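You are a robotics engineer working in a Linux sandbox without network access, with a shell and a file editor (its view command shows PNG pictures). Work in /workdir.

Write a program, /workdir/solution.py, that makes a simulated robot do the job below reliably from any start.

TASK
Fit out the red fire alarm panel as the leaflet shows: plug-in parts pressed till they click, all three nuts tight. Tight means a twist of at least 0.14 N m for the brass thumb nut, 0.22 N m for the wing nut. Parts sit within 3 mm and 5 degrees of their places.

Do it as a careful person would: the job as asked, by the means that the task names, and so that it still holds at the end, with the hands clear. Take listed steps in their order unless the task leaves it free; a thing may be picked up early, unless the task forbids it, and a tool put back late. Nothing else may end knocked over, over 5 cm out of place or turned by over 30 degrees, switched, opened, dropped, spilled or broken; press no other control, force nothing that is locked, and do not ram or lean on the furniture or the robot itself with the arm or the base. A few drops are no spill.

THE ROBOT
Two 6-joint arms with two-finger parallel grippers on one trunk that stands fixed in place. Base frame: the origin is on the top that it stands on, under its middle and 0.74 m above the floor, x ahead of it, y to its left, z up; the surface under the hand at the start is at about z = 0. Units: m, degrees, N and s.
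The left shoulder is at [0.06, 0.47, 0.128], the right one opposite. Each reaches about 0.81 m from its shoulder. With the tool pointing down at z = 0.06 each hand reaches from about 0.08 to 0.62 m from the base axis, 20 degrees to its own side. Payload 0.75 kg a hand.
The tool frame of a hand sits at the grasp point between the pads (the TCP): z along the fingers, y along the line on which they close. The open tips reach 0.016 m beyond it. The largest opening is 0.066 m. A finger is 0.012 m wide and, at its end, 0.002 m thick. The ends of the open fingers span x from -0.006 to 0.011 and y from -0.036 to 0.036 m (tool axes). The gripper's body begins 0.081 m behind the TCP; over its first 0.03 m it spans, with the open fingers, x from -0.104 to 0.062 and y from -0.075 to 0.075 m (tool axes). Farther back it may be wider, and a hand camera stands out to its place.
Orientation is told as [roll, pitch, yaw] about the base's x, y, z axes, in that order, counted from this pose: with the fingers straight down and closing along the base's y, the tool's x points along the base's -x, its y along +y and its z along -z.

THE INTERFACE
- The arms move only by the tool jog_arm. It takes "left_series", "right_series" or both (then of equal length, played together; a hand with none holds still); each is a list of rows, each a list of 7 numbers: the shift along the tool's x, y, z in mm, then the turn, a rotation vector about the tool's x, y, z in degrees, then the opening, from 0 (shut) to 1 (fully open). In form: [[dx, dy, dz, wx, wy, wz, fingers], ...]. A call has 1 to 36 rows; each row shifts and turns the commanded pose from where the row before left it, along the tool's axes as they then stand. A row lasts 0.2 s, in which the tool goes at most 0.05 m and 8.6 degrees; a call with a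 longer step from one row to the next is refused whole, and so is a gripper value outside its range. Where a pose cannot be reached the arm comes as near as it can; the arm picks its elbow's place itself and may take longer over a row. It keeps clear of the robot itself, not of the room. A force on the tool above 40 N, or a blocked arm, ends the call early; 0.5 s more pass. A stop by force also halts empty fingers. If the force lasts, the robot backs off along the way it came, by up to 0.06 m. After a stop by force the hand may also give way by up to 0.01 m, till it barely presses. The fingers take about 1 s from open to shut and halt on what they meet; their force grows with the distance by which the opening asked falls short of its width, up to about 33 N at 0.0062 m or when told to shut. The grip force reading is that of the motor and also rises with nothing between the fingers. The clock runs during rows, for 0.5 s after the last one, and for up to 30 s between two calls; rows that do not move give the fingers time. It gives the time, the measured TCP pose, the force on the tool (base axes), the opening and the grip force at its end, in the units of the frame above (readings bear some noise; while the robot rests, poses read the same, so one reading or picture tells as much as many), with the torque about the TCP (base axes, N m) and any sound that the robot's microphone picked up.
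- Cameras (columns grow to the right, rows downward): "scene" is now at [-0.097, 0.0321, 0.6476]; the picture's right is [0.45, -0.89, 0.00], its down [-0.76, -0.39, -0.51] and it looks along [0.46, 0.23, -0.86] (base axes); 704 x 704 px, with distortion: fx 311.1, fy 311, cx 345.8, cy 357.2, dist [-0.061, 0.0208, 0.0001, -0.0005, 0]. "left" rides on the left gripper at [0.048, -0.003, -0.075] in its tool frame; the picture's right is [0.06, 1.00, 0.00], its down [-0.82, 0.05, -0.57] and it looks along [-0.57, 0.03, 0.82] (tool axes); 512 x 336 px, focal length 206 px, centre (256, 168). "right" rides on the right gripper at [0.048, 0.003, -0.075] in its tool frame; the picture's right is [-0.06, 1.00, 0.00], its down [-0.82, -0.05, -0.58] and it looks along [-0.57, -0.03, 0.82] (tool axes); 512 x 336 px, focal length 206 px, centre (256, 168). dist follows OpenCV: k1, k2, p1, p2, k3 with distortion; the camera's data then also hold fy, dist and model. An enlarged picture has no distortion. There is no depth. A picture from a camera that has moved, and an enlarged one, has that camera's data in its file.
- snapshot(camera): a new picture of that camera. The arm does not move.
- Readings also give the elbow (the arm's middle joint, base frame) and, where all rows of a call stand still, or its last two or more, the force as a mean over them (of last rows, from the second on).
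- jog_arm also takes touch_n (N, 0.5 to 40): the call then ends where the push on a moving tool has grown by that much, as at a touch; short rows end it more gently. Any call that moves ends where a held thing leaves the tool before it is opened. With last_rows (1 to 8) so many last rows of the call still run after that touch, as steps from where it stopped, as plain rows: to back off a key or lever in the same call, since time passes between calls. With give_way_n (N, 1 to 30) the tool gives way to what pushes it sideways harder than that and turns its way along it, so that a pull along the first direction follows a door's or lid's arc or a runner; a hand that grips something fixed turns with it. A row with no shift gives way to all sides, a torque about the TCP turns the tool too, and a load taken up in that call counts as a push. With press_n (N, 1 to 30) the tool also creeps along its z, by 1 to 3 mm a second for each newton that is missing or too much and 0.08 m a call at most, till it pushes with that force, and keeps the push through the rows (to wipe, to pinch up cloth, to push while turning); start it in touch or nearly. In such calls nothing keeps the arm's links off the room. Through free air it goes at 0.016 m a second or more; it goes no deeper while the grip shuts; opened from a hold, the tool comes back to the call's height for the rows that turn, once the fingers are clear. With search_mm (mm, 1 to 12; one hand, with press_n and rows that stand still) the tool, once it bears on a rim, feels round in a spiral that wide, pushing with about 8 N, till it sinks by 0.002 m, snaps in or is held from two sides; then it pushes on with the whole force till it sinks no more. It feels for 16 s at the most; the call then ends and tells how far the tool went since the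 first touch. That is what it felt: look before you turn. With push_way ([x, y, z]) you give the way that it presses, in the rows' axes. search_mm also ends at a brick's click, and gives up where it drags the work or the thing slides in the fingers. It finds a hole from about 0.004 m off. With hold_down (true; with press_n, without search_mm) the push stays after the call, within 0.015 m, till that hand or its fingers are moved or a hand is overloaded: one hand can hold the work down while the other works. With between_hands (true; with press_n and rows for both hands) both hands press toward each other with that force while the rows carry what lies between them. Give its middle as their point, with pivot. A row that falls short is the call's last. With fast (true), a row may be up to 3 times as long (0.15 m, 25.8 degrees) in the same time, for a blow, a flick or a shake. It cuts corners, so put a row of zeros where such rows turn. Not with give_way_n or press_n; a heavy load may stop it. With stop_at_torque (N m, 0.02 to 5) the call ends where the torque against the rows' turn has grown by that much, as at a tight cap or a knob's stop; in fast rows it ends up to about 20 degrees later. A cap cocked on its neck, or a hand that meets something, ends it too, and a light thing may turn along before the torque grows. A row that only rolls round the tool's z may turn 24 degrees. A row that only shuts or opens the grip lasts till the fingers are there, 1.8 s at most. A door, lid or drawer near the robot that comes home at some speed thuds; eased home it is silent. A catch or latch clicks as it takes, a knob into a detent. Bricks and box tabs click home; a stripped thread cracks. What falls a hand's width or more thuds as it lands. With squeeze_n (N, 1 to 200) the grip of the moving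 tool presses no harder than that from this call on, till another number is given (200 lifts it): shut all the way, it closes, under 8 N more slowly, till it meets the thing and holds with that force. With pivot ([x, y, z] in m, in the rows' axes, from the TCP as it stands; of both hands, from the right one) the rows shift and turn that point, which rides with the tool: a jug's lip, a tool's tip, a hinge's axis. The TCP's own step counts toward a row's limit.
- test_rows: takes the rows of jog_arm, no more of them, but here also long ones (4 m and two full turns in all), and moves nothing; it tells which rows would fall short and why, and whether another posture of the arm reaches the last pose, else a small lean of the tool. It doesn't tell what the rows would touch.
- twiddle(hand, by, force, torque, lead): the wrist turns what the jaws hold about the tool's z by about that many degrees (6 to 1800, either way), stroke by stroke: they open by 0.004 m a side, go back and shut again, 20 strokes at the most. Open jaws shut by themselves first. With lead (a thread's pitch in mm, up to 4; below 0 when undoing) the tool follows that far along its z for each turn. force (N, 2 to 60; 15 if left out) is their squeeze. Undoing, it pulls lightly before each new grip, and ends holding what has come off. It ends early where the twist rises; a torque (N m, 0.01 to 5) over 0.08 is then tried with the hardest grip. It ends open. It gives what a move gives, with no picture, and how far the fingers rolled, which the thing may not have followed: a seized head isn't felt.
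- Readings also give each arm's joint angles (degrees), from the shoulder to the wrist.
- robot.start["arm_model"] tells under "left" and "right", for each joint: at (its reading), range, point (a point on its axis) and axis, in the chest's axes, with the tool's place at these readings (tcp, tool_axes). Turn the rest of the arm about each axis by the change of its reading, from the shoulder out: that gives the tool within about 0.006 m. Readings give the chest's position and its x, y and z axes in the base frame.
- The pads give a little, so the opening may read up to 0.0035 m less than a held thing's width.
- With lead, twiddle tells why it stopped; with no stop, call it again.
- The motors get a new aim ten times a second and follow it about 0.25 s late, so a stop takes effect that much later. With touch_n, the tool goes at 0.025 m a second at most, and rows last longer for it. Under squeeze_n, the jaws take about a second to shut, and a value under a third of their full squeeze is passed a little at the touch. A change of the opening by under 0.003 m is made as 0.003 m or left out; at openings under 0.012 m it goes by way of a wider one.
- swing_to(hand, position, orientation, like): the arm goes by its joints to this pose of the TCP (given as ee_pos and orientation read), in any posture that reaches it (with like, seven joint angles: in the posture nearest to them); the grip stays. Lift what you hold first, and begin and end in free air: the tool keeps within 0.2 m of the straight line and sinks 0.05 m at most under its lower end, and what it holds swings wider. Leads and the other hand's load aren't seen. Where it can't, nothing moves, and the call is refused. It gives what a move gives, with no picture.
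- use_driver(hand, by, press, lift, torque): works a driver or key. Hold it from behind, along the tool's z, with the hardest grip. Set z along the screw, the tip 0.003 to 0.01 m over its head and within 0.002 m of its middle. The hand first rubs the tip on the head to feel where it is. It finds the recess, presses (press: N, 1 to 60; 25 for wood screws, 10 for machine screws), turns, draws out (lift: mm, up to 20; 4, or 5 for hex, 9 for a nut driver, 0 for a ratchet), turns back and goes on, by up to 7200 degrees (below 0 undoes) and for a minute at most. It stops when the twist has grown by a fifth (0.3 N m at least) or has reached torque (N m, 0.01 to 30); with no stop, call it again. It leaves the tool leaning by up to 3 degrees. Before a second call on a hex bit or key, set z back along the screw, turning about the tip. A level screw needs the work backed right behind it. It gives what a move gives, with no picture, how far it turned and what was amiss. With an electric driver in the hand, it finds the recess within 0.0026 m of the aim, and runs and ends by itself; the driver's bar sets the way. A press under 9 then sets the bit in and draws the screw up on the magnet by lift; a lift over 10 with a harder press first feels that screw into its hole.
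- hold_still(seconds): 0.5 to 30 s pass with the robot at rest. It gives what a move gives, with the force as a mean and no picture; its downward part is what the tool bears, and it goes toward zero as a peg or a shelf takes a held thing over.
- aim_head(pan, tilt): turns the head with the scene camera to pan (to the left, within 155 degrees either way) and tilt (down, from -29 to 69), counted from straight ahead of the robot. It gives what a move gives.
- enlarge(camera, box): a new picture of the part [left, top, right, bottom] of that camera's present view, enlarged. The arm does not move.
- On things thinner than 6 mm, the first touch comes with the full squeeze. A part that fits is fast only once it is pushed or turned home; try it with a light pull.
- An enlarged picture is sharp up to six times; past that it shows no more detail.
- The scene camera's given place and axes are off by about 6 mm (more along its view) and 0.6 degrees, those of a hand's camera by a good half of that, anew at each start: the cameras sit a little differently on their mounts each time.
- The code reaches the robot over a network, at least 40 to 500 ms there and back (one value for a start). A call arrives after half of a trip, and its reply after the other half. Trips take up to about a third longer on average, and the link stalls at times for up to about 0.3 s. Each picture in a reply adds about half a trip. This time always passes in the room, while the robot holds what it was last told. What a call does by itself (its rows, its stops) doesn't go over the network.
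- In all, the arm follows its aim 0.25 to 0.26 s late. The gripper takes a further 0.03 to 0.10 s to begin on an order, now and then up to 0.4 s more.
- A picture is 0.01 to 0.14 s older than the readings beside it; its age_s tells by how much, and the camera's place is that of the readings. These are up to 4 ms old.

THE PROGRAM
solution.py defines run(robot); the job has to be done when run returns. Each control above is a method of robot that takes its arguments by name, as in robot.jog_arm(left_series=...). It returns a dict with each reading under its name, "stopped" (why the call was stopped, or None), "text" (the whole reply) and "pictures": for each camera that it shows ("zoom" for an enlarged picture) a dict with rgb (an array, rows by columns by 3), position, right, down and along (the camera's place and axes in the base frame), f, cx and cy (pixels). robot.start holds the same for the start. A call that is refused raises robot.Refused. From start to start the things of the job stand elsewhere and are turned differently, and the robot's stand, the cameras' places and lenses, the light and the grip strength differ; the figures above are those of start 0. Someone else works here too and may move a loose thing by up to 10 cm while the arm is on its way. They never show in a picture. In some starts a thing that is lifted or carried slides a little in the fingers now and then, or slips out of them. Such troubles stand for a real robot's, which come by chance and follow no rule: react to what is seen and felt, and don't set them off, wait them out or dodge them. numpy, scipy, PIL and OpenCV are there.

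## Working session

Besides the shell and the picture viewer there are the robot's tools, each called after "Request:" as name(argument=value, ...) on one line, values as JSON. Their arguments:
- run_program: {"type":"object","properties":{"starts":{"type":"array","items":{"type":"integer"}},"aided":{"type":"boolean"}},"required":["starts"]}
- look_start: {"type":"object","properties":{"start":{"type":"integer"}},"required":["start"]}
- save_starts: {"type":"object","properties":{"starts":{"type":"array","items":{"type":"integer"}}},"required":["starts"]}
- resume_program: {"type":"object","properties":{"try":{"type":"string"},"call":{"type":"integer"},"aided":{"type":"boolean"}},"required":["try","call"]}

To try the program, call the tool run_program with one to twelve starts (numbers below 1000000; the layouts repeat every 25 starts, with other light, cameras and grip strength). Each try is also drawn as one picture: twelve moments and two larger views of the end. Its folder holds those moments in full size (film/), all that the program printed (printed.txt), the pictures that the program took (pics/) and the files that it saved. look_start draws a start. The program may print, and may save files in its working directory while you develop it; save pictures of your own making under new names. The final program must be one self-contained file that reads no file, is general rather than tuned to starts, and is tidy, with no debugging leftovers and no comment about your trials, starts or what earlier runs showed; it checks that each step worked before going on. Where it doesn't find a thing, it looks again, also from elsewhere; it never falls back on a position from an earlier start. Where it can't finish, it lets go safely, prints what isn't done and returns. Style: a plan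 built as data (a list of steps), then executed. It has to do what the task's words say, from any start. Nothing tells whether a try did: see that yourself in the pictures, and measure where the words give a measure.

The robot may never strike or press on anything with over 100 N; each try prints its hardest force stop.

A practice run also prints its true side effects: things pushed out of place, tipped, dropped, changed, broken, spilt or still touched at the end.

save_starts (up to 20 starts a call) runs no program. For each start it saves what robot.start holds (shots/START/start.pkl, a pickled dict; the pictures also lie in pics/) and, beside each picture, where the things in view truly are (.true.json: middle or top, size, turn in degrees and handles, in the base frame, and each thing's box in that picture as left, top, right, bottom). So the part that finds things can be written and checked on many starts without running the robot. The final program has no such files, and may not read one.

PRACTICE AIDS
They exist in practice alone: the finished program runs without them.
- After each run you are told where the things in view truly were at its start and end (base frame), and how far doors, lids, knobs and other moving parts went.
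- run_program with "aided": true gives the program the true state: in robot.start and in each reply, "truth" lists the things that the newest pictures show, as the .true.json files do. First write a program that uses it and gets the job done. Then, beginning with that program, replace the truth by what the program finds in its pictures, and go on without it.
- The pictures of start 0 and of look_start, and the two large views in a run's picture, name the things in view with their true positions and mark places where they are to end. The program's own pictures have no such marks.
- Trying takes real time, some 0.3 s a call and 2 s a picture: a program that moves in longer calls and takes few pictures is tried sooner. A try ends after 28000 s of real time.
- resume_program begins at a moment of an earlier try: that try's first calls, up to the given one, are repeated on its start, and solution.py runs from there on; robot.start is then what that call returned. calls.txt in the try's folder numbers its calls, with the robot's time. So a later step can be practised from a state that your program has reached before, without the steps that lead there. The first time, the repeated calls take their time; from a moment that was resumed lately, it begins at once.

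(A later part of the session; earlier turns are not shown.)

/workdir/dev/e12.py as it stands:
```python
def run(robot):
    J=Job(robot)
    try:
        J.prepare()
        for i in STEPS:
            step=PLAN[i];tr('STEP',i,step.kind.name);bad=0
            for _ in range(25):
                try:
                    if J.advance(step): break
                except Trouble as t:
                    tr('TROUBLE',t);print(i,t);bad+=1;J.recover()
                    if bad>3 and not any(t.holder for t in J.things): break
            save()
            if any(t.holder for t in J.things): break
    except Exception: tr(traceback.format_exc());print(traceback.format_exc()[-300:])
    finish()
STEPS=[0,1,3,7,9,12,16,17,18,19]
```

```bash
cd /workdir && wc -l src/*.py && cat src/*.py dev/trace.py dev/e12.py > solution.py && python3 -c "import ast;ast.parse(open('solution.py').read());print('ok')" && cat src/a_geometry.py src/b_solids.py
```

```text
    95 src/a_geometry.py
   100 src/b_solids.py
   220 src/c_models.py
   277 src/d_vision.py
    46 src/e_kinematics.py
   261 src/f_arm.py
   141 src/g_calibration.py
    64 src/h_clearance.py
   238 src/i_survey.py
   297 src/j_planning.py
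   418 src/k_job.py
    24 src/l_plan.py
  2181 total
ok
import collections
import functools
import itertools
import math

import cv2
import numpy as np
from scipy.spatial.transform import Rotation

cv2.setNumThreads(1)

# ---------------------------------------------------------------------------
# Geometry. Poses are 4 x 4 matrices, lengths metres, angles radians.
# ---------------------------------------------------------------------------

MM = 0.001
DEG = math.pi / 180
UP = np.array([0.0, 0.0, 1.0])
TOOL_DOWN = np.diag([-1.0, 1.0, -1.0])


def unit(v):
    v = np.asarray(v, float)
    return v / (np.linalg.norm(v, axis=-1, keepdims=True) + 1e-12)


def norm(v):
    return float(np.linalg.norm(v))


def rotation(vector):
    return cv2.Rodrigues(np.asarray(vector, float))[0]


def rotation_vector(matrix):
    return Rotation.from_matrix(matrix[:3, :3]).as_rotvec()


def pose(position=(0, 0, 0), axes=None):
    T = np.eye(4)
    T[:3, 3] = position
    if axes is not None:
        T[:3, :3] = axes[:3, :3]
    return T


def shift(x=0.0, y=0.0, z=0.0):
    return pose((x, y, z))


def turn(x=0.0, y=0.0, z=0.0):
    return pose(axes=rotation((x, y, z)))


def inverse(T):
    return pose(-T[:3, :3].T @ T[:3, 3], T[:3, :3].T)


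def apply(T, points):
    return np.asarray(points) @ T[:3, :3].T + T[:3, 3]


def nudged(T, step, about=None):
    """T shifted by step[:3] and turned by step[3:] about a point, all in base axes."""
    about = T[:3, 3] if about is None else about
    R = rotation(step[3:])
    return pose(about + R @ (T[:3, 3] - about) + step[:3], R @ T[:3, :3])


def difference(A, B):
    """The step that takes pose B to pose A."""
    return np.r_[A[:3, 3] - B[:3, 3], rotation_vector(A[:3, :3] @ B[:3, :3].T)]


def heading(T):
    return math.atan2(T[1, 0], T[0, 0])


def lean(T):
    """The angle between a pose's z and the vertical."""
    return math.acos(np.clip(T[2, 2], -1, 1))


def levelled(T):
    """A pose turned the least that makes one of its axes upright."""
    axis = T[:3, np.abs(T[2, :3]).argmax()]
    tip = np.cross(axis * np.sign(axis[2]), UP)
    return nudged(T, np.r_[0, 0, 0, unit(tip) * math.asin(min(norm(tip), 1))])


def lever(arm):
    """Turns a step about one point into the step that it gives to another, so far away."""
    return np.block([[np.eye(3), np.cross(arm, np.eye(3))], [np.zeros((3, 3)), np.eye(3)]])


# ---------------------------------------------------------------------------
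# Shapes: every thing is a set of convex solids, written down in millimetres.
# ---------------------------------------------------------------------------

MOST_FACES = 26


class Solid:
    """The convex body between two polygons with matching corners; its colour may be a pair (sides, top)."""

    def __init__(self, first, second, colour, bevel=0.0, rims=(True, True), sides=True):
        a, b = np.array(first, float) * MM, np.array(second, float) * MM
        self.corners = np.vstack([a, b])
        self.bevel = bevel * MM
        a2, b2 = np.roll(a, -1, 0), np.roll(b, -1, 0)
        normals = unit(np.vstack([np.cross(b2 - a, b - a2), np.cross(a, a2).sum(0), np.cross(b, b2).sum(0)]))
        middles = np.vstack([(a + a2 + b + b2) / 4, a.mean(0), b.mean(0)])
        normals *= np.sign(((middles - self.corners.mean(0)) * normals).sum(1))[:, None]
        self.planes = np.c_[normals, -(normals * middles).sum(1)]
        sides_colour, top_colour = np.broadcast_to(colour, (2, 3))
        self.colours = np.where(normals[:, 2:] > 0.9, top_colour, sides_colour)
        self.edges = []
        for i in range(len(a)):
            if rims[0]:
                self.edges.append((a[i], a2[i], normals[i], normals[-2]))
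            if rims[1]:
                self.edges.append((b[i], b2[i], normals[i], normals[-1]))
            if sides is True or (sides and i in sides):
                self.edges.append((a[i], b[i], normals[i], normals[(i - 1) % len(a)]))


def oblong(x, y, length, width, z):
    return [(x + i * length / 2, y + j * width / 2, z) for i, j in ((-1, -1), (1, -1), (1, 1), (-1, 1))]


def circle(x, y, diameter, z, corners=24, start=0.0):
    angles = start + np.arange(corners) * 2 * math.pi / corners
    return [(x + diameter / 2 * math.cos(a), y + diameter / 2 * math.sin(a), z) for a in angles]


def box(x, y, length, width, low, high, colour, bevel=0.0, **edges):
    return [Solid(oblong(x, y, length, width, low), oblong(x, y, length, width, high), colour, bevel, **edges)]


def rod(x, y, diameter, low, high, colour, tip=None, corners=24, start=0.0, bevel=0.0, **edges):
    return [Solid(circle(x, y, diameter, low, corners, start), circle(x, y, tip or diameter, high, corners, start),
                  colour, bevel, **edges)]


def walls(outline, profile, colour, bevel=0.0, sides=True):
    """A closed wall: outline(inset, z) gives its corners, profile its cross-section as (inset, z)."""
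    rings = np.array([outline(inset, z) for inset, z in profile])
    return [Solid(rings[:, i - 1], rings[:, i], colour, bevel, (False, False), sides) for i in range(rings.shape[1])]


def rim_profile(low, high, wall, lead):
    inner = [(wall - lead, high), (wall, high - 1.3 * lead)] if lead else [(wall, high)]
    return [(0, low), (0, high), *inner, (wall, low)]


def collar(x, y, length, width, low, high, wall, colour, lead=0.0, **edges):
    """An oblong wall of the given outer size; lead is the width of the slope that leads into it."""
    return walls(lambda inset, z: oblong(x, y, length - 2 * inset, width - 2 * inset, z),
                 rim_profile(low, high, wall, lead), colour, **edges)


def ring(x, y, diameter, low, high, wall, colour, lead=0.0, corners=20, **edges):
    return walls(lambda inset, z: circle(x, y, diameter - 2 * inset, z, corners),
                 rim_profile(low, high, wall, lead), colour, **edges)


class Shape:
    """Solids, with points along their edges for matching against pictures."""

    def __init__(self, solids, spacing=2.0):
        self.solids = solids
        self.planes = np.tile([0.0, 0.0, 0.0, -1.0], (len(solids), MOST_FACES, 1))
        self.colours = np.zeros((len(solids), MOST_FACES, 3))
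        for i, solid in enumerate(solids):
            self.planes[i, :len(solid.planes)] = solid.planes
            self.colours[i, :len(solid.planes)] = solid.colours
        self.low = np.array([s.corners.min(0) for s in solids])
        self.high = np.array([s.corners.max(0) for s in solids])
        picks = np.array(list(itertools.product((0, 1), repeat=3)))
        self.boxes = np.where(picks[None], self.high[:, None], self.low[:, None])
        self.size = self.high.max(0) - self.low.min(0)
        self.middle = (self.high.max(0) + self.low.min(0)) / 2
        rows = []
        for i, solid in enumerate(solids):
            for p, q, a, b in solid.edges:
                length = norm(q - p)
                trim = min(0.25, 1.2 * MM / length)
                count = max(1, int(length * (1 - 2 * trim) / (spacing * MM) + 0.37))
                for t in trim + (1 - 2 * trim) * (np.arange(count) + 0.5) / count:
                    rows.append([*(p + t * (q - p)), *((q - p) / length), *a, *b, solid.bevel, i])
        rows = np.array(rows).reshape(-1, 14)
        self.points, self.along, self.face_a, self.face_b = (rows[:, i:i + 3] for i in (0, 3, 6, 9))
        self.bevel, self.owner = rows[:, 12], rows[:, 13].astype(int)
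```

```bash
cd /workdir && cat src/c_models.py
```

```text
# ---------------------------------------------------------------------------
# The things of the job. A part's origin is the middle of its underside as it sits in the panel.
# ---------------------------------------------------------------------------

RED, PINK, BLACK, SLATE = (150, 40, 38), (170, 85, 85), (24, 22, 24), (62, 62, 65)
WHITE, GREY, STEEL, BRASS = (215, 215, 215), (128, 132, 136), (110, 105, 105), (150, 115, 30)
ORANGE, BLUE, YELLOW, GREEN = (205, 100, 30), (50, 100, 190), (200, 160, 30), (45, 115, 65)
UNLINED = dict(rims=(False, False), sides=False)
TOP_RIM = dict(rims=(False, True), sides=False)

STUDS = ((-114, 79), (74, 7))
PINS = ((-114, 3), (74, 71))
TALL_STUD = (-32, -62)

UPRIGHT, ON_FRONT, ON_SIDE, ON_HEAD = np.eye(4), turn(x=90 * DEG), turn(y=90 * DEG), turn(x=180 * DEG)


def spans(rows):
    """Middles and half sizes of boxes given as (x from, x to, y from, y to, z from, z to) in millimetres."""
    ends = np.array(rows, float).reshape(-1, 3, 2) * MM
    return np.c_[ends.mean(2), np.abs(ends[..., 1] - ends[..., 0]) / 2]


def span(x, y, length, width, low, high):
    return x - length / 2, x + length / 2, y - width / 2, y + width / 2, low, high


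class Kind:
    """What all things of one sort share.

    tint: brightness, red less green and green less blue, against the bench's, and how much the first may vary.
    hull: the boxes that it fills. turns: how many times it looks alike in a full turn about its z.
    rests: the ways it may lie, the usual one first. grips: (axis, width, spots) by which it may be held.
    marks: solids that tell the faces of a plain block apart."""

    def __init__(self, name, solids, tint, hull=None, turns=1, rests=(UPRIGHT,), grips=(), marks=(), spacing=1.5):
        self.name, self.tint, self.turns, self.rests, self.grips = name, np.array(tint), turns, rests, grips
        self.shape = Shape(solids, spacing)
        self.marked = Shape([*solids[:1], *marks], spacing) if marks else None
        self.middle, self.size = self.shape.middle, self.shape.size
        self.hull = np.r_[self.middle, self.size / 2][None] if hull is None else spans(hull)
        self.likenesses = np.array([turn(z=2 * math.pi * i / turns) for i in range(turns)])
        self.corners = np.vstack([solid.corners for solid in solids])

    def resting(self, axes, x, y, ground):
        """The pose with these axes whose middle is over a spot, and whose lowest corner is on the ground."""
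        R = axes[:3, :3]
        return pose(np.r_[(x, y) - (R @ self.middle)[:2], ground - (self.corners @ R[2]).min()], R)


def finger_solids(opening, margin=0.0):
    solids = []
    for side in (-1, 1):
        def section(z, back, front, thick):
            inner = opening / 2 + 0.1 + (16 - z) * 0.095
            corners = ((back - margin, -margin), (front + margin, -margin),
                       (front + margin, thick + margin), (back - margin, thick + margin))
            return [(x, side * (inner + y), z) for x, y in corners]
        tip, knee = section(16 + margin, -1, 9.1, 1.7), section(-34, -18.3, 19, 18.85)
        solids.append(Solid(tip, knee, BLACK, rims=(True, False), sides=(0, 2)))
        if margin:
            solids += [Solid(knee, section(-48, -22, 31, 22), BLACK),
                       Solid(section(-48, -22, 31, 22), section(-62, -24, 31, 22), BLACK)]
    return solids


@functools.lru_cache(maxsize=None)
def finger_screen(opening):
    return Shape(finger_solids(opening, 1.0), 50)


def case_kind():
    solids = collar(0, 0, 300, 220, 1, 29.8, 3, RED, bevel=1.2, sides=(1, 2)) + box(0, 0, 296, 216, 0, 6, PINK, **UNLINED)
    hull = [span(0, 0, 300, 220, 0, 6), span(*TALL_STUD, 6, 6, 6, 84), span(113, -60, 27, 39.5, 6, 42),
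            *(span(x, 0, 3, 220, 0, 30) for x in (-148.5, 148.5)), *(span(0, y, 300, 3, 0, 30) for y in (-108.5, 108.5)),
            span(-32, -62, 213, 32, 6, 16), span(118, 52, 46, 88, 6, 16)]
    for x, y in itertools.product((-55, 15), (13, 73)):
        solids += rod(x, y, 8.2, 6, 16.2, (STEEL, WHITE), corners=16, **TOP_RIM)
    for places, top, tip, taper in ((STUDS, 27.1, 3.3, 1), (PINS, 24.3, 2.4, 4)):
        for x, y in places:
            solids += rod(x, y, 11.2, 6, 16.2, ((90, 25, 10), BRASS), corners=6, start=30 * DEG, **TOP_RIM)
            solids += rod(x, y, 4.8, 16.2, top - taper, STEEL, corners=12, **UNLINED)
            solids += rod(x, y, 4.8, top - taper, top, (STEEL, WHITE), tip=tip, corners=8, **TOP_RIM)
            hull.append(span(x, y, 5, 5, 6, top))
    solids += rod(*TALL_STUD, 5.4, 6, 70, RED, corners=16, **UNLINED)
    solids += rod(*TALL_STUD, 6, 70, 83, STEEL, corners=16, rims=(False, False))
    solids += rod(*TALL_STUD, 6, 83, 84, (STEEL, WHITE), tip=4.2, corners=12, **TOP_RIM)
    for x in (-87, 23):
        solids += collar(x, -62, 102.9, 31.9, 6, 16, 2.8, (BLACK, SLATE))
    solids += collar(118, 52, 46.1, 88.1, 6, 15.9, 3.5, ((140, 65, 62), (170, 170, 170)), lead=1.7, sides=(1, 2))
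    solids += box(113, -60, 27.2, 39.5, 6, 36.1, (BLACK, SLATE)) + collar(113, -60, 26.4, 38.8, 36.1, 42.1, 2, (BLACK, SLATE))
    return Kind("case", solids, (-0.35, 0.81, 0.04, 0.3), hull, spacing=2.5)


def board_kind():
    solids = box(0, 0, 210, 99.8, 0, 2, ((40, 100, 55), (70, 125, 85)), sides=False)
    hull = [span(0, 0, 210, 100, 0, 2), span(0, 0, 30, 20, 2, 28), span(60, -32, 27, 27, 2, 7)]
    for x, y in STUDS + PINS:
        solids += rod(x + 20, y - 43, 6.4, 1.9, 2.02, (50, 50, 50), corners=12, **TOP_RIM)
    sockets = [(x, 36, 28.8, 17.8, 10, 2.15, colour, 0.9) for x, colour in zip((-57, -19, 19, 57), (ORANGE, BLUE, YELLOW, WHITE))]
    sockets += [(x, -8, 9.8, 49.8, 12, 2.7, WHITE, 1.45) for x in (-76, -42)]
    sockets += [(x, 2, 19.65, 24.65, 8, 2.1, ((45, 45, 47), (95, 95, 98)), 1) for x in (42, 74)]
    sockets += [(x, -36, 28.6, 14.6, 9, 2, (BLACK, SLATE), 1) for x in (-12, 24)]
    for x, y, length, width, top, wall, colour, lead in sockets:
        solids += collar(x, y, length, width, 2, top, wall, colour, lead)
        hull.append(span(x, y, length, width, 2, top))
    solids += ring(60, -32, 27, 2, 7.2, 2.2, WHITE, 1)
    for i in range(-3, 4):
        solids += box(i * 28 / 6, 0, 2, 20, 2, 28, ((15, 15, 15), (50, 50, 52)))
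    solids += box(0, 0, 29.8, 19.8, 2, 5, (15, 15, 15), **UNLINED)
    return Kind("circuit board", solids, (-0.5, -0.42, 0.27, 0.4), hull, spacing=2.0,
                grips=((0, 30, ((0, 0, 14),)), (1, 20, ((0, 0, 14),))))


def mat_kind():
    solids, hull = box(0, 0, 216, 268, 0, 6, (75, 78, 82), 1), [span(0, 0, 216, 268, 0, 6)]
    pockets = [(x, -99, 28.4, 17, 11) for x in (-78, -26, 26, 78)] + [(x, -41, 28.4, 14, 11) for x in (26, 78)]
    for x, y, length, width, top in pockets + [(x, 75, 8.6, 49.7, 15.7) for x in (-78, -26)]:
        solids += collar(x, y, length, width, 6, top, 1.5, (BLACK, SLATE))
        hull.append(span(x, y, length, width, 6, top))
    return Kind("mat", solids, (-0.44, -0.03, -0.05, 0.12), hull, spacing=4.0)


def rest_kind():
    sizes = ((0, 0, 220, 80, 0, 4), (-65, 0, 10, 79.6, 4, 14), (65, 0, 10, 79.6, 4, 14))
    return Kind("board rest", [box(*size, SLATE)[0] for size in sizes], (-0.55, -0.03, -0.04, 0.15),
                [span(*size) for size in sizes], 2, spacing=3.0)


def stand_hull(x, y, width):
    """Steps that cover a leaflet stand whose lower edge is at x, y; it leans back towards +y."""
    return [(x - width / 2, x + width / 2, y + 0.54 * z - 9, y + 200, z, z + 15) for z in range(0, 270, 15)]


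def leaflet_kind():
    def strip(x, width, **edges):
        return Solid(oblong(x, 1.5, width, 3, 1), oblong(x, 55.5, width, 3, 101), (190, 190, 185), **edges)

    solids = [strip(0, 340, **UNLINED), strip(-190, 40, rims=(True, False), sides=(0,)), strip(190, 40, rims=(True, False), sides=(1,))]
    return Kind("leaflet", solids, (0.25, 0.06, 0.08, 0.2), stand_hull(0, 0, 430), spacing=3.0)


def neighbour_kind():
    """The job next door, known by its green block: with it go a bin, a smoke alarm, a tray and a leaflet stand."""
    solids = box(0, 0, 98, 55, 0, 12, (160, 185, 135)) + box(0, 0, 60, 22, 11, 12.1, WHITE, **TOP_RIM)
    hull = [span(0, 0, 100, 58, 0, 13), span(12, -107, 66, 96, 0, 33), span(170, -59, 140, 140, 0, 62),
            span(95, -59, 30, 30, 0, 10), span(335, -77, 110, 110, 0, 25), *stand_hull(171, 112, 440)]
    return Kind("neighbour", solids, (0.25, -0.06, 0.24, 0.15), hull, spacing=3.0)


def plug_kind(name, colour, tint):
    marks = []
    for x in (-7.6, 0, 7.6):
        marks += rod(x, 0, 4.4, 20, 21.05, STEEL, corners=12) + box(x, -6.05, 4.4, 1, 11, 15.5, BLACK)
    return Kind(name + " plug", box(0, 0, 24, 13, 0, 21, colour, 1), tint, rests=(ON_FRONT, UPRIGHT, ON_SIDE), marks=marks,
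                grips=((0, 24, ((0, 0, 6), (0, 0, 10.5), (0, 0, 14))), (1, 13, ((0, 0, 7), (0, 0, 14))), (2, 21, ((0, 0, 10.5),))))


def thumb_nut_kind():
    solids = rod(0, 0, 19.8, 4, 14.5, BRASS) + rod(0, 0, 10.3, 0, 4, BRASS, corners=16)
    solids += rod(0, 0, 5.5, -0.02, 14.52, (40, 30, 10), corners=12, sides=False)
    return Kind("thumb nut", solids, (-0.2, 0.21, 0.74, 0.6), turns=24, rests=(UPRIGHT, ON_FRONT, ON_HEAD),
                grips=((0, 20, ((0, 0, 9),)), (2, 14.5, ((0, 0, 7.25),))))


def wing_nut_kind():
    solids = rod(0, 0, 15, 0, 8.1, STEEL, corners=20) + rod(0, 0, 6.7, -0.02, 8.12, (40, 40, 40), corners=12, sides=False)
    wing = ((5, 1), (9.7, 1), (17.85, 8.9), (17.1, 16.3), (15.4, 18.2), (8.9, 17.1), (5, 8.3))
    solids += [Solid(*([(side * x, y, z) for x, z in wing] for y in (-1.6, 1.6)), STEEL, 0.5) for side in (-1, 1)]
    hull = [span(0, 0, 15, 15, 0, 8), span(-12.8, 0, 9.6, 3, 3, 18), span(12.8, 0, 9.6, 3, 3, 18)]
    rests = (ON_FRONT, *(turn(y=a * DEG) @ ON_FRONT for a in (-17, 17)), turn(x=115 * DEG), UPRIGHT)
    return Kind("wing nut", solids, (-0.15, -0.03, -0.01, 0.5), hull, 2, rests, spacing=1.0,
                grips=((0, 35.5, ((0, 0, 12),)), (1, 15, ((0, 0, 5),)), (2, 8, ((0, 0, 4),))))


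def display_kind():
    solids = box(0, 0, 48.2, 64, 8, 22, WHITE, 0.6) + box(0, 0, 43.3, 59.2, 21, 22.1, (45, 45, 47), **TOP_RIM)
    solids += box(0, 19.1, 37.1, 14.6, 21, 22.2, (130, 180, 125), **TOP_RIM) + box(0, -32, 40, 0.4, 12, 20, GREEN)
    for y, colour in ((2.4, (200, 55, 50)), (-8.9, YELLOW), (-20.2, (50, 170, 85))):
        solids += rod(-14.1, y, 7.4, 21, 22.2, colour, corners=10, **TOP_RIM)
    solids += box(0, 0, 22, 34, 0, 8, BLACK, **UNLINED)
    return Kind("display", solids, (-0.2, 0, 0.02, 0.7), [span(0, 0, 48, 64, 8, 22), span(0, 0, 22, 34, 0, 8)], spacing=2.0,
                grips=((0, 48, ((0, 0, 14), (0, -18, 14), (0, 18, 14))),))


def supply_kind():
    solids = box(0, 0, 37.8, 79.8, 0, 46.2, (130, 132, 132), 0.5)
    for i in range(-4, 5):
        solids += box(0, 7.5 * i, 26, 2.8, 45, 46.3, (50, 50, 50), **TOP_RIM)
    return Kind("power supply", solids, (-0.1, -0.03, 0, 0.5), turns=2, rests=(UPRIGHT, ON_SIDE), spacing=2.5,
                grips=((0, 38, ((0, 0, 29), (0, -20, 29), (0, 20, 29))),))


def strap_kind():
    solids = box(0, 0, 140, 32.6, 9, 12, YELLOW, 0.4) + rod(0, 0, 7.4, 11, 12.05, (40, 35, 15), corners=12, **TOP_RIM)
    solids += box(0, -14.8, 140, 3, 0, 9, YELLOW, 0.4) + box(0, 14.8, 140, 3, 0, 9, YELLOW, 0.4)
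    return Kind("strap", solids, (-0.04, 0.17, 0.94, 0.3), turns=2, spacing=2.0,
                grips=((1, 33, tuple((x, 0, 6) for x in (-55, -28, 0, 28, 55))),))


CASE, BOARD, MAT, REST, LEAFLET, NEIGHBOUR = case_kind(), board_kind(), mat_kind(), rest_kind(), leaflet_kind(), neighbour_kind()
THUMB_NUT, WING_NUT, DISPLAY, SUPPLY, STRAP = thumb_nut_kind(), wing_nut_kind(), display_kind(), supply_kind(), strap_kind()
ORANGE_PLUG = plug_kind("orange", ORANGE, (-0.12, 0.58, 0.64, 0.3))
BLUE_PLUG = plug_kind("blue", BLUE, (-0.17, -0.38, -0.5, 0.3))
YELLOW_PLUG = plug_kind("yellow", YELLOW, (0.07, 0.18, 0.97, 0.25))
WHITE_PLUG = plug_kind("white", WHITE, (0.48, 0.03, 0.03, 0.15))
CARD = Kind("card", box(0, 0, 4.2, 44, 0, 40, (35, 70, 135), 0.7) + box(0, 0, 5.8, 18, 20.2, 32, BLACK),
            (-0.6, -0.33, -0.42, 0.5), [span(0, 0, 4.2, 44, 0, 40)], 2, (UPRIGHT, ON_SIDE),
            ((0, 4, ((0, 0, 26), *((0, y, z) for y in (-15, 15) for z in (12, 31)))), (1, 44, ((0, 0, 18), (0, 0, 30)))))
RELAY = Kind("relay", box(0, 0, 15, 20, 0, 24, GREY, 0.8), (0.1, -0.03, -0.04, 0.18), None, 2, (ON_SIDE, ON_FRONT, UPRIGHT),
             ((1, 20, ((0, 0, 6), (0, 0, 12), (0, 0, 16))), (0, 15, ((0, 0, 7), (0, 0, 15))), (2, 24, ((0, 0, 12),))),
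             box(0, 0, 9, 12, 23, 24.05, WHITE))
FUSE = Kind("fuse", box(0, 0, 24, 10, 0, 20, (190, 45, 40), 0.8), (-0.27, 0.97, 0.05, 0.35), None, 2, (ON_FRONT, UPRIGHT, ON_SIDE),
            ((0, 24, ((0, 0, 6), (0, 0, 10), (0, 0, 13.5))), (1, 10, ((0, 0, 7), (0, 0, 13.5))), (2, 20, ((0, 0, 10),))),
            box(0, 0, 17, 4, 19, 20.05, WHITE))
BUZZER = Kind("buzzer", rod(0, 0, 22, 0, 16, (BLACK, SLATE), bevel=0.8) + rod(0, 0, 4.3, 15, 16.05, WHITE, corners=16, **TOP_RIM),
              (-0.67, 0, -0.03, 0.2), None, 24, (UPRIGHT, ON_FRONT), ((0, 22, ((0, 0, 10.5),)), (2, 16, ((0, 0, 8),))),
              rod(0, 0, 4.3, 15, 16.05, WHITE, corners=12))
BATTERY = Kind("battery", box(0, 0, 96, 25, 0, 62, (45, 45, 50), 0.6), (-0.9, -0.03, -0.04, 0.3), None, 2, (UPRIGHT, ON_FRONT),
               ((1, 25, ((0, 0, 42), (-20, 0, 42), (20, 0, 42))),), spacing=3.0)
```

```bash
cd /workdir && cat src/d_vision.py src/e_kinematics.py
```

```text
# ---------------------------------------------------------------------------
# Vision: shapes are matched to the edges of pictures.
# ---------------------------------------------------------------------------

def tone(rgb):
    """Colours on a scale where equal ratios look about equally far apart."""
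    return np.log(np.asarray(rgb, np.float32) + np.float32(22))


def edge_maps(tones, faint):
    """How much edge there is in each of eight directions; a slope as small as faint counts half."""
    gx, gy = cv2.Scharr(tones, -1, 1, 0) / 32, cv2.Scharr(tones, -1, 0, 1) / 32
    xx, xy, yy = (gx * gx).sum(2), (gx * gy).sum(2), (gy * gy).sum(2)
    strength = np.hypot(xx - yy, 2 * xy)
    strength = strength / (strength + np.float32(faint) ** 2)
    angle = np.arctan2(2 * xy, xx - yy)
    maps = [strength * np.maximum(np.cos(angle - np.float32(k * math.pi / 4)), 0) ** 2 for k in range(8)]
    return [cv2.GaussianBlur(m, (0, 0), 0.7) for m in maps]


def camera_pose(picture):
    axes = np.stack([picture["right"], picture["down"], picture["along"]], 1)
    return pose(picture["position"], Rotation.from_matrix(axes).as_matrix())


class View:
    """A picture without distortion, its camera's pose, and (shape, pose) pairs that may hide things in it."""

    def __init__(self, picture, T=None, screens=()):
        self.rgb = np.asarray(picture["rgb"])
        self.height, self.width = self.rgb.shape[:2]
        self.f = picture["f"]
        self.centre = np.array([picture["cx"], picture["cy"]]) - 0.5
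        self.T = camera_pose(picture) if T is None else T
        self.screens = list(screens)
        self.reading = None

    @property
    @functools.lru_cache(maxsize=4)
    def tones(self):
        return cv2.GaussianBlur(tone(self.rgb), (0, 0), 0.8)

    def grain(self):
        steps = np.linalg.norm(self.tones[::4, 2::4] - self.tones[::4, :-2:4], axis=2) / 2
        return max(float(np.median(steps)), 0.003)

    def pixels(self, points):
        q = (np.asarray(points) - self.T[:3, 3]) @ self.T[:3, :3]
        return self.centre + self.f * q[..., :2] / np.maximum(q[..., 2:], 1e-3)

    def depth(self, points):
        return (np.asarray(points) - self.T[:3, 3]) @ self.T[:3, 2]

    def rays(self, pixels):
        flat = (np.asarray(pixels) - self.centre) / self.f
        return np.concatenate([flat, np.ones_like(flat[..., :1])], -1) @ self.T[:3, :3].T

    def on_level(self, pixels, z):
        rays = self.rays(pixels)
        return self.T[:3, 3] + rays * ((z - self.T[2, 3]) / rays[..., 2:])

    def inside(self, pixels, margin=3):
        return ((pixels > margin) & (pixels < np.array([self.width, self.height]) - 1 - margin)).all(-1)

    def sample(self, image, pixels):
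        grid = np.asarray(pixels, np.float32)
        grid = grid if grid.ndim == 3 else grid[:, None]
        values = cv2.remap(image, grid[..., 0], grid[..., 1], cv2.INTER_LINEAR, borderMode=cv2.BORDER_REPLICATE)
        return values if np.ndim(pixels) == 3 else values[:, 0]

    def cast(self, pixels, bodies):
        """What each pixel would show: depth, number of the body and of its solid, colour and face normal."""
        count = len(pixels)
        depth, which, part = np.full(count, 9.0), np.full(count, -1), np.full(count, -1)
        colour, normal = np.zeros((count, 3)), np.zeros((count, 3))
        rays = self.rays(pixels)
        for number, (shape, T) in enumerate(bodies):
            corners = apply(T, shape.boxes)
            spots = self.pixels(corners)
            low, high = spots.min(1), spots.max(1)
            ray, solid = np.nonzero((pixels[:, :1] > low[:, 0]) & (pixels[:, :1] < high[:, 0])
                                    & (pixels[:, 1:] > low[:, 1]) & (pixels[:, 1:] < high[:, 1]))
            if not len(ray):
                continue
            eye = apply(inverse(T), self.T[:3, 3])
            outside = (shape.planes[..., :3] @ eye + shape.planes[..., 3])[solid]
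            rate = np.einsum("ijk,ik->ij", shape.planes[solid, :, :3], rays[ray] @ T[:3, :3])
            reach = -outside / np.where(np.abs(rate) < 1e-9, 1e-9, rate)
            entering = np.where(rate <= -1e-9, reach, -9.0)
            face, near = entering.argmax(1), entering.max(1)
            hit = (near < np.where(rate > -1e-9, reach, 9.0).min(1)) & (near > 0) & (near < depth[ray])
            order = np.flatnonzero(hit)[np.argsort(-near[hit])]
            ray, solid = ray[order], solid[order]
            depth[ray], which[ray], part[ray] = near[order], number, solid
            colour[ray] = shape.colours[solid, face[order]]
            normal[ray] = shape.planes[solid, face[order], :3] @ T[:3, :3].T
        return depth, which, part, colour, normal

    @functools.lru_cache(maxsize=2)
    def slope(self, scale):
        """The edge maps at a reduced size."""
        small = cv2.resize(self.tones, None, fx=1 / scale, fy=1 / scale, interpolation=cv2.INTER_AREA)
        return edge_maps(small, 0.012 + 2.5 * self.grain / scale)


class Outline:
    """The edge points of a shape that a view should show, with the change of colour across each."""

    def __init__(self, view, shape, T, others=(), most=700):
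        R = T[:3, :3]
        eye = apply(inverse(T), view.T[:3, 3])
        sight = unit(eye - shape.points)
        front_a, front_b = (sight * shape.face_a).sum(1) > 0, (sight * shape.face_b).sum(1) > 0
        bend = (shape.face_a * shape.face_b).sum(1)
        points = apply(T, shape.points)
        pixels = view.pixels(points)
        wanted = (front_a ^ front_b) | (front_a & front_b & (bend < 0.9))
        wanted &= view.inside(pixels) & (view.depth(points) > 0.02) & (np.abs((sight * shape.along).sum(1)) < 0.97)
        index = np.flatnonzero(wanted)
        if len(index) > 2 * most:
            index = index[np.linspace(0, len(index) - 1, 2 * most).astype(int)]
        points, pixels = points[index], pixels[index]
        along = unit(view.pixels(points + shape.along[index] @ R.T * 1e-4) - pixels)
        across = np.c_[-along[:, 1], along[:, 0]]
        bodies = [(shape, T), *others, *view.screens]
        probes = np.vstack([pixels - 1.3 * across, pixels + 1.3 * across, pixels])
        depth, which, _, colour, normal = (a.reshape(3, len(index), *a.shape[1:]) for a in view.cast(probes, bodies))
        own = view.depth(points)
        shown = (depth[2] > own - 0.4 * MM) & (depth[:2] > own * (1 - 8 / view.f) - MM).all(0)
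        shown &= (which <= len(others)).all(0)
        shades = tone(colour * (0.62 + 0.38 * np.clip(normal[..., 2:], -0.5, 1)))
        change = shades[1] - shades[0]
        bare = (which[:2] < 0).any(0)
        hue = shades - shades.mean(2, keepdims=True)
        change[bare] = (hue[1] - hue[0])[bare]
        shown &= bare | (np.abs(change).max(1) > 0.01) | ((normal[0] * normal[1]).sum(1) < 0.9)
        shown &= (which[:2] >= 0).any(0)
        index = index[shown]
        outward = unit(shape.face_a[index] + shape.face_b[index])
        limb = unit(np.cross(sight[index], shape.along[index]))
        limb *= np.sign((limb * outward).sum(1))[:, None]
        bulge = np.where((front_a ^ front_b)[index, None], limb, outward)
        inward = (shape.face_a[index] + shape.face_b[index]) / np.maximum(1 + bend[index, None], 0.5)
        self.index = index
        self.points = apply(T, shape.points[index] + shape.bevel[index, None] * (bulge - inward))
        self.pixels, self.across, self.change = view.pixels(self.points), across[shown], change[shown]
        self.weight = np.where(bare | (np.abs(change).max(1) > 0.2), 1.0, 0.6)[shown]
        self.view = view

    def measure(self, reach):
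        """Finds the picture's edges across each point, up to so many pixels away."""
        view = self.view
        steps = np.arange(-reach - 2, reach + 3.0)
        line = self.pixels[:, None] + steps[:, None] * self.across[:, None]
        side = 1.5 * self.across[:, None, ::-1] * (1, -1)
        profile = sum(view.sample(view.tones, line + k * side) for k in (-1, 0, 1)) / 3
        slope = (profile[:, 2:] - profile[:, :-2]) / 2
        size = np.linalg.norm(slope, axis=2)
        before, here, after = size[:, :-2], size[:, 1:-1], size[:, 2:]
        peak = (here > before) & (here >= after)
        self.offsets = steps[2:-2] + np.clip(0.5 * (after - before) / np.maximum(2 * here - before - after, 1e-6), -1, 1)
        agree = (slope[:, 1:-1] * unit(self.change)[:, None]).sum(2) / (here + 1e-6)
        hue = self.change - self.change.mean(1, keepdims=True)
        despite_glare = (slope[:, 1:-1] * unit(hue)[:, None]).sum(2) / (0.35 * here + 0.01)
        agree = np.where(np.linalg.norm(hue, axis=1, keepdims=True) > 0.3, np.maximum(agree, despite_glare), agree)
        trust = 0.95 * np.minimum(np.linalg.norm(self.change, axis=1) / 0.7, 1)[:, None]
        clear = here ** 2 / (here ** 2 + (0.006 + 2 * view.grain) ** 2) * (0.6 + 0.4 * here / (here + 0.1))
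        self.votes = peak * clear * (1 - trust * np.clip(0.6 - agree, 0, 1))

    def rates(self, about):
        """Pixels across the edge for each of the six parts of a step of the shape."""
        view = self.view
        flat = (self.pixels - view.centre) / view.f
        push = np.c_[self.across, -(flat * self.across).sum(1)] @ view.T[:3, :3].T
        push *= (view.f / view.depth(self.points))[:, None]
        return np.c_[push, np.cross(self.points - about, push)]

    def match(self, moved, spread):
        """The likeliest edge offset for each point, and the faith in it."""
        odds = self.votes * np.exp(-0.5 * ((self.offsets - moved[:, None]) / spread) ** 2)
        total = odds.sum(1)
        return (odds * self.offsets).sum(1) / (total + 1e-9), self.weight * total / (total + 0.25)

    def agreement(self, moved, spread=1.0):
        return (self.votes * np.exp(-0.5 * ((self.offsets - moved[:, None]) / spread) ** 2)).max(1)


def doubt(position, angle, axes=None):
    """The stiffness that holds a fit to its guess, from the likely errors along and about each axis."""
    stiffness = np.diag(1 / np.r_[np.broadcast_to(position, 3), np.broadcast_to(angle, 3)] ** 2)
    frame = np.kron(np.eye(2), np.eye(3) if axes is None else axes[:3, :3])
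    return frame @ stiffness @ frame.T


class Fit:
    """A pose found in pictures: score is the share of the expected edges that are there."""

    def __init__(self, T, score=0.0, count=0, stiffness=None):
        self.T, self.score, self.count, self.stiffness = T, score, count, stiffness


def refine(views, shape, T, stiffness, others=(), spreads=(3.0, 1.5, 0.9), guess=None):
    """Moves a shape (or one shape for each view) till its edges lie on those of the views."""
    guess = T if guess is None else guess
    shapes = shape if isinstance(shape, list) else [shape] * len(views)
    fit = Fit(T)
    for spread in spreads:
        outlines = [o for o in (Outline(v, s, T, others) for v, s in zip(views, shapes)) if len(o.points)]
        if sum(len(o.points) for o in outlines) < 8:
            return Fit(T)
        for outline in outlines:
            outline.measure(int(2.5 * spread + 2))
        rates = [o.rates(T[:3, 3]) for o in outlines]
        step, away = np.zeros(6), difference(T, guess)
        for _ in range(5):
            seen, pull = np.zeros((6, 6)), -stiffness @ away
            for outline, J in zip(outlines, rates):
                offset, faith = outline.match(J @ step, spread)
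                faith = faith / (0.5 + spread) ** 2
                seen, pull = seen + (J.T * faith) @ J, pull + J.T @ (faith * offset)
            step = np.linalg.solve(seen + stiffness, pull)
        T = nudged(T, step)
        weights = np.concatenate([o.weight for o in outlines])
        agree = np.concatenate([o.agreement(J @ step) for o, J in zip(outlines, rates)])
        fit = Fit(T, float(agree @ weights / weights.sum()), len(weights), seen)
    return fit


def search(view, shape, poses, reach, others=(), grain=0.7 * MM, keep=3, level=True):
    """Slides each pose over the view by up to reach; gives the best few as (score, pose)."""
    found = []
    for T in poses:
        middle = apply(T, shape.middle)
        size = view.f / max(float(view.depth(middle)), 0.02)
        scale = int(np.clip(round(grain * size), 1, 10))
        outline = Outline(view, shape, T, others, most=160)
        if len(outline.points) < 8:
            continue
        maps = view.slope(scale)
        span = max(1, int(reach * size / scale))
        spots = np.rint((outline.pixels + 0.5) / scale - 0.5).astype(int)
        ways = np.rint(np.arctan2(outline.across[:, 1], outline.across[:, 0]) * 8 / math.pi).astype(int) % 8
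        total = np.zeros((2 * span + 1, 2 * span + 1), np.float32)
        height, width = maps[0].shape
        for (u, v), way, weight in zip(spots, ways, outline.weight):
            left, top = max(u - span, 0), max(v - span, 0)
            patch = maps[way][top:min(v + span + 1, height), left:min(u + span + 1, width)]
            top, left = top - v + span, left - u + span
            total[top:top + patch.shape[0], left:left + patch.shape[1]] += np.float32(weight) * patch
        total /= outline.weight.sum()
        for _ in range(min(keep, 2)):
            v, u = np.unravel_index(total.argmax(), total.shape)
            pixel = view.pixels(middle) + scale * np.array([u - span, v - span])
            there = view.on_level(pixel, middle[2]) if level else view.T[:3, 3] + view.rays(pixel) * view.depth(middle)
            found.append((float(total[v, u]), pose(there - middle) @ T))
            total[max(v - 3, 0):v + 4, max(u - 3, 0):u + 4] = 0
    return sorted(found, key=lambda f: -f[0])[:keep]


def mark_evidence(view, marked, T, others):
    """Above nothing where a view shows the marks that a block in this pose would show, below where it lacks them."""
    corners = view.pixels(apply(T, marked.boxes[0]))
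    pixels = np.stack(np.meshgrid(*np.linspace(corners.min(0), corners.max(0), 70).T), -1).reshape(-1, 2)
    pixels = pixels[view.inside(pixels)]
    depth, which, part, _, normal = view.cast(pixels, [(marked, T), *others, *view.screens])
    local = apply(inverse(T), view.T[:3, 3] + view.rays(pixels) * depth[:, None])
    inner = (which == 0) & ((np.abs(local - marked.middle) > marked.size / 2 - 1.3 * MM).sum(1) < 2)
    tones, evidence = view.sample(view.tones, pixels), 0.0
    for face in (T[:3, 2], -T[:3, 1]):
        marks, plain = (inner & (normal @ face > 0.9) & wanted for wanted in (part > 0, part == 0))
        if min(marks.sum(), plain.sum()) > 15:
            oddness = np.linalg.norm(tones - np.median(tones[plain], axis=0), axis=1)
            evidence += np.clip(oddness[marks].mean() - 0.6 * oddness[plain].mean() - 0.1, -0.1, 0.1) * min(marks.sum() / 60, 1)
    return evidence


# ---------------------------------------------------------------------------
# Kinematics. A chain is the shoulder's pose and six joints, all counted as on the right arm.
# ---------------------------------------------------------------------------

ELBOW = np.array([0.0598, 0.0, 0.3])
FOREARM = 0.2999
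WRIST_TO_TOOL = 0.1997
JOINT_LOW = np.array([-175, -104, 2, -175, -105, -175]) * DEG
JOINT_HIGH = np.array([175, 70, 178, 175, 126, 175]) * DEG


def joint_frames(shoulder, q):
    """The frame after each joint, and last the tool's."""
    steps = (turn(z=q[0]), turn(y=q[1]), shift(*ELBOW) @ turn(y=q[2]), shift(z=FOREARM) @ turn(z=q[3]),
             turn(y=q[4]), turn(z=q[5]), shift(z=WRIST_TO_TOOL))
    return list(itertools.accumulate(steps, np.matmul, initial=shoulder))[1:]


def tool_pose(shoulder, q):
    return joint_frames(shoulder, q)[-1]


def joint_rates(shoulder, q):
    """The tool's step for a turn of each joint."""
    *frames, tool = joint_frames(shoulder, q)
    axes = np.array([T[:3, k] for T, k in zip(frames, (2, 1, 1, 2, 1, 2))])
    return np.c_[np.cross(axes, [tool[:3, 3] - T[:3, 3] for T in frames]), axes].T


def joint_angles(shoulder, T):
    """The joints for one or many tool poses, elbow up and wrist bent down; not numbers where out of reach."""
    T = inverse(shoulder) @ T
    x, y, z = np.moveaxis(T[..., :3, 3] - WRIST_TO_TOOL * T[..., :3, 2], -1, 0)
    upper, lead = norm(ELBOW), math.atan2(ELBOW[0], ELBOW[2])
    out = np.hypot(x, y)
    cosine = (out ** 2 + z ** 2 - upper ** 2 - FOREARM ** 2) / (2 * upper * FOREARM)
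    bend = np.arccos(np.where(np.abs(cosine) <= 1, cosine, np.nan))
    waist = np.arctan2(y, x)
    rise = np.arctan2(out, z) - np.arctan2(FOREARM * np.sin(bend), upper + FOREARM * np.cos(bend))
    c, s, cp, sp = np.cos(waist), np.sin(waist), np.cos(rise + bend), np.sin(rise + bend)
    forearm = np.stack([c * cp, s * cp, -sp, -s, c, 0 * c, c * sp, s * sp, cp], -1).reshape(*waist.shape, 3, 3)
    W = forearm @ T[..., :3, :3]
    return np.stack([waist, rise - lead, bend + lead, np.arctan2(W[..., 1, 2], W[..., 0, 2]),
                     np.arccos(np.clip(W[..., 2, 2], -1, 1)), np.arctan2(W[..., 2, 1], -W[..., 2, 0])], -1)
```

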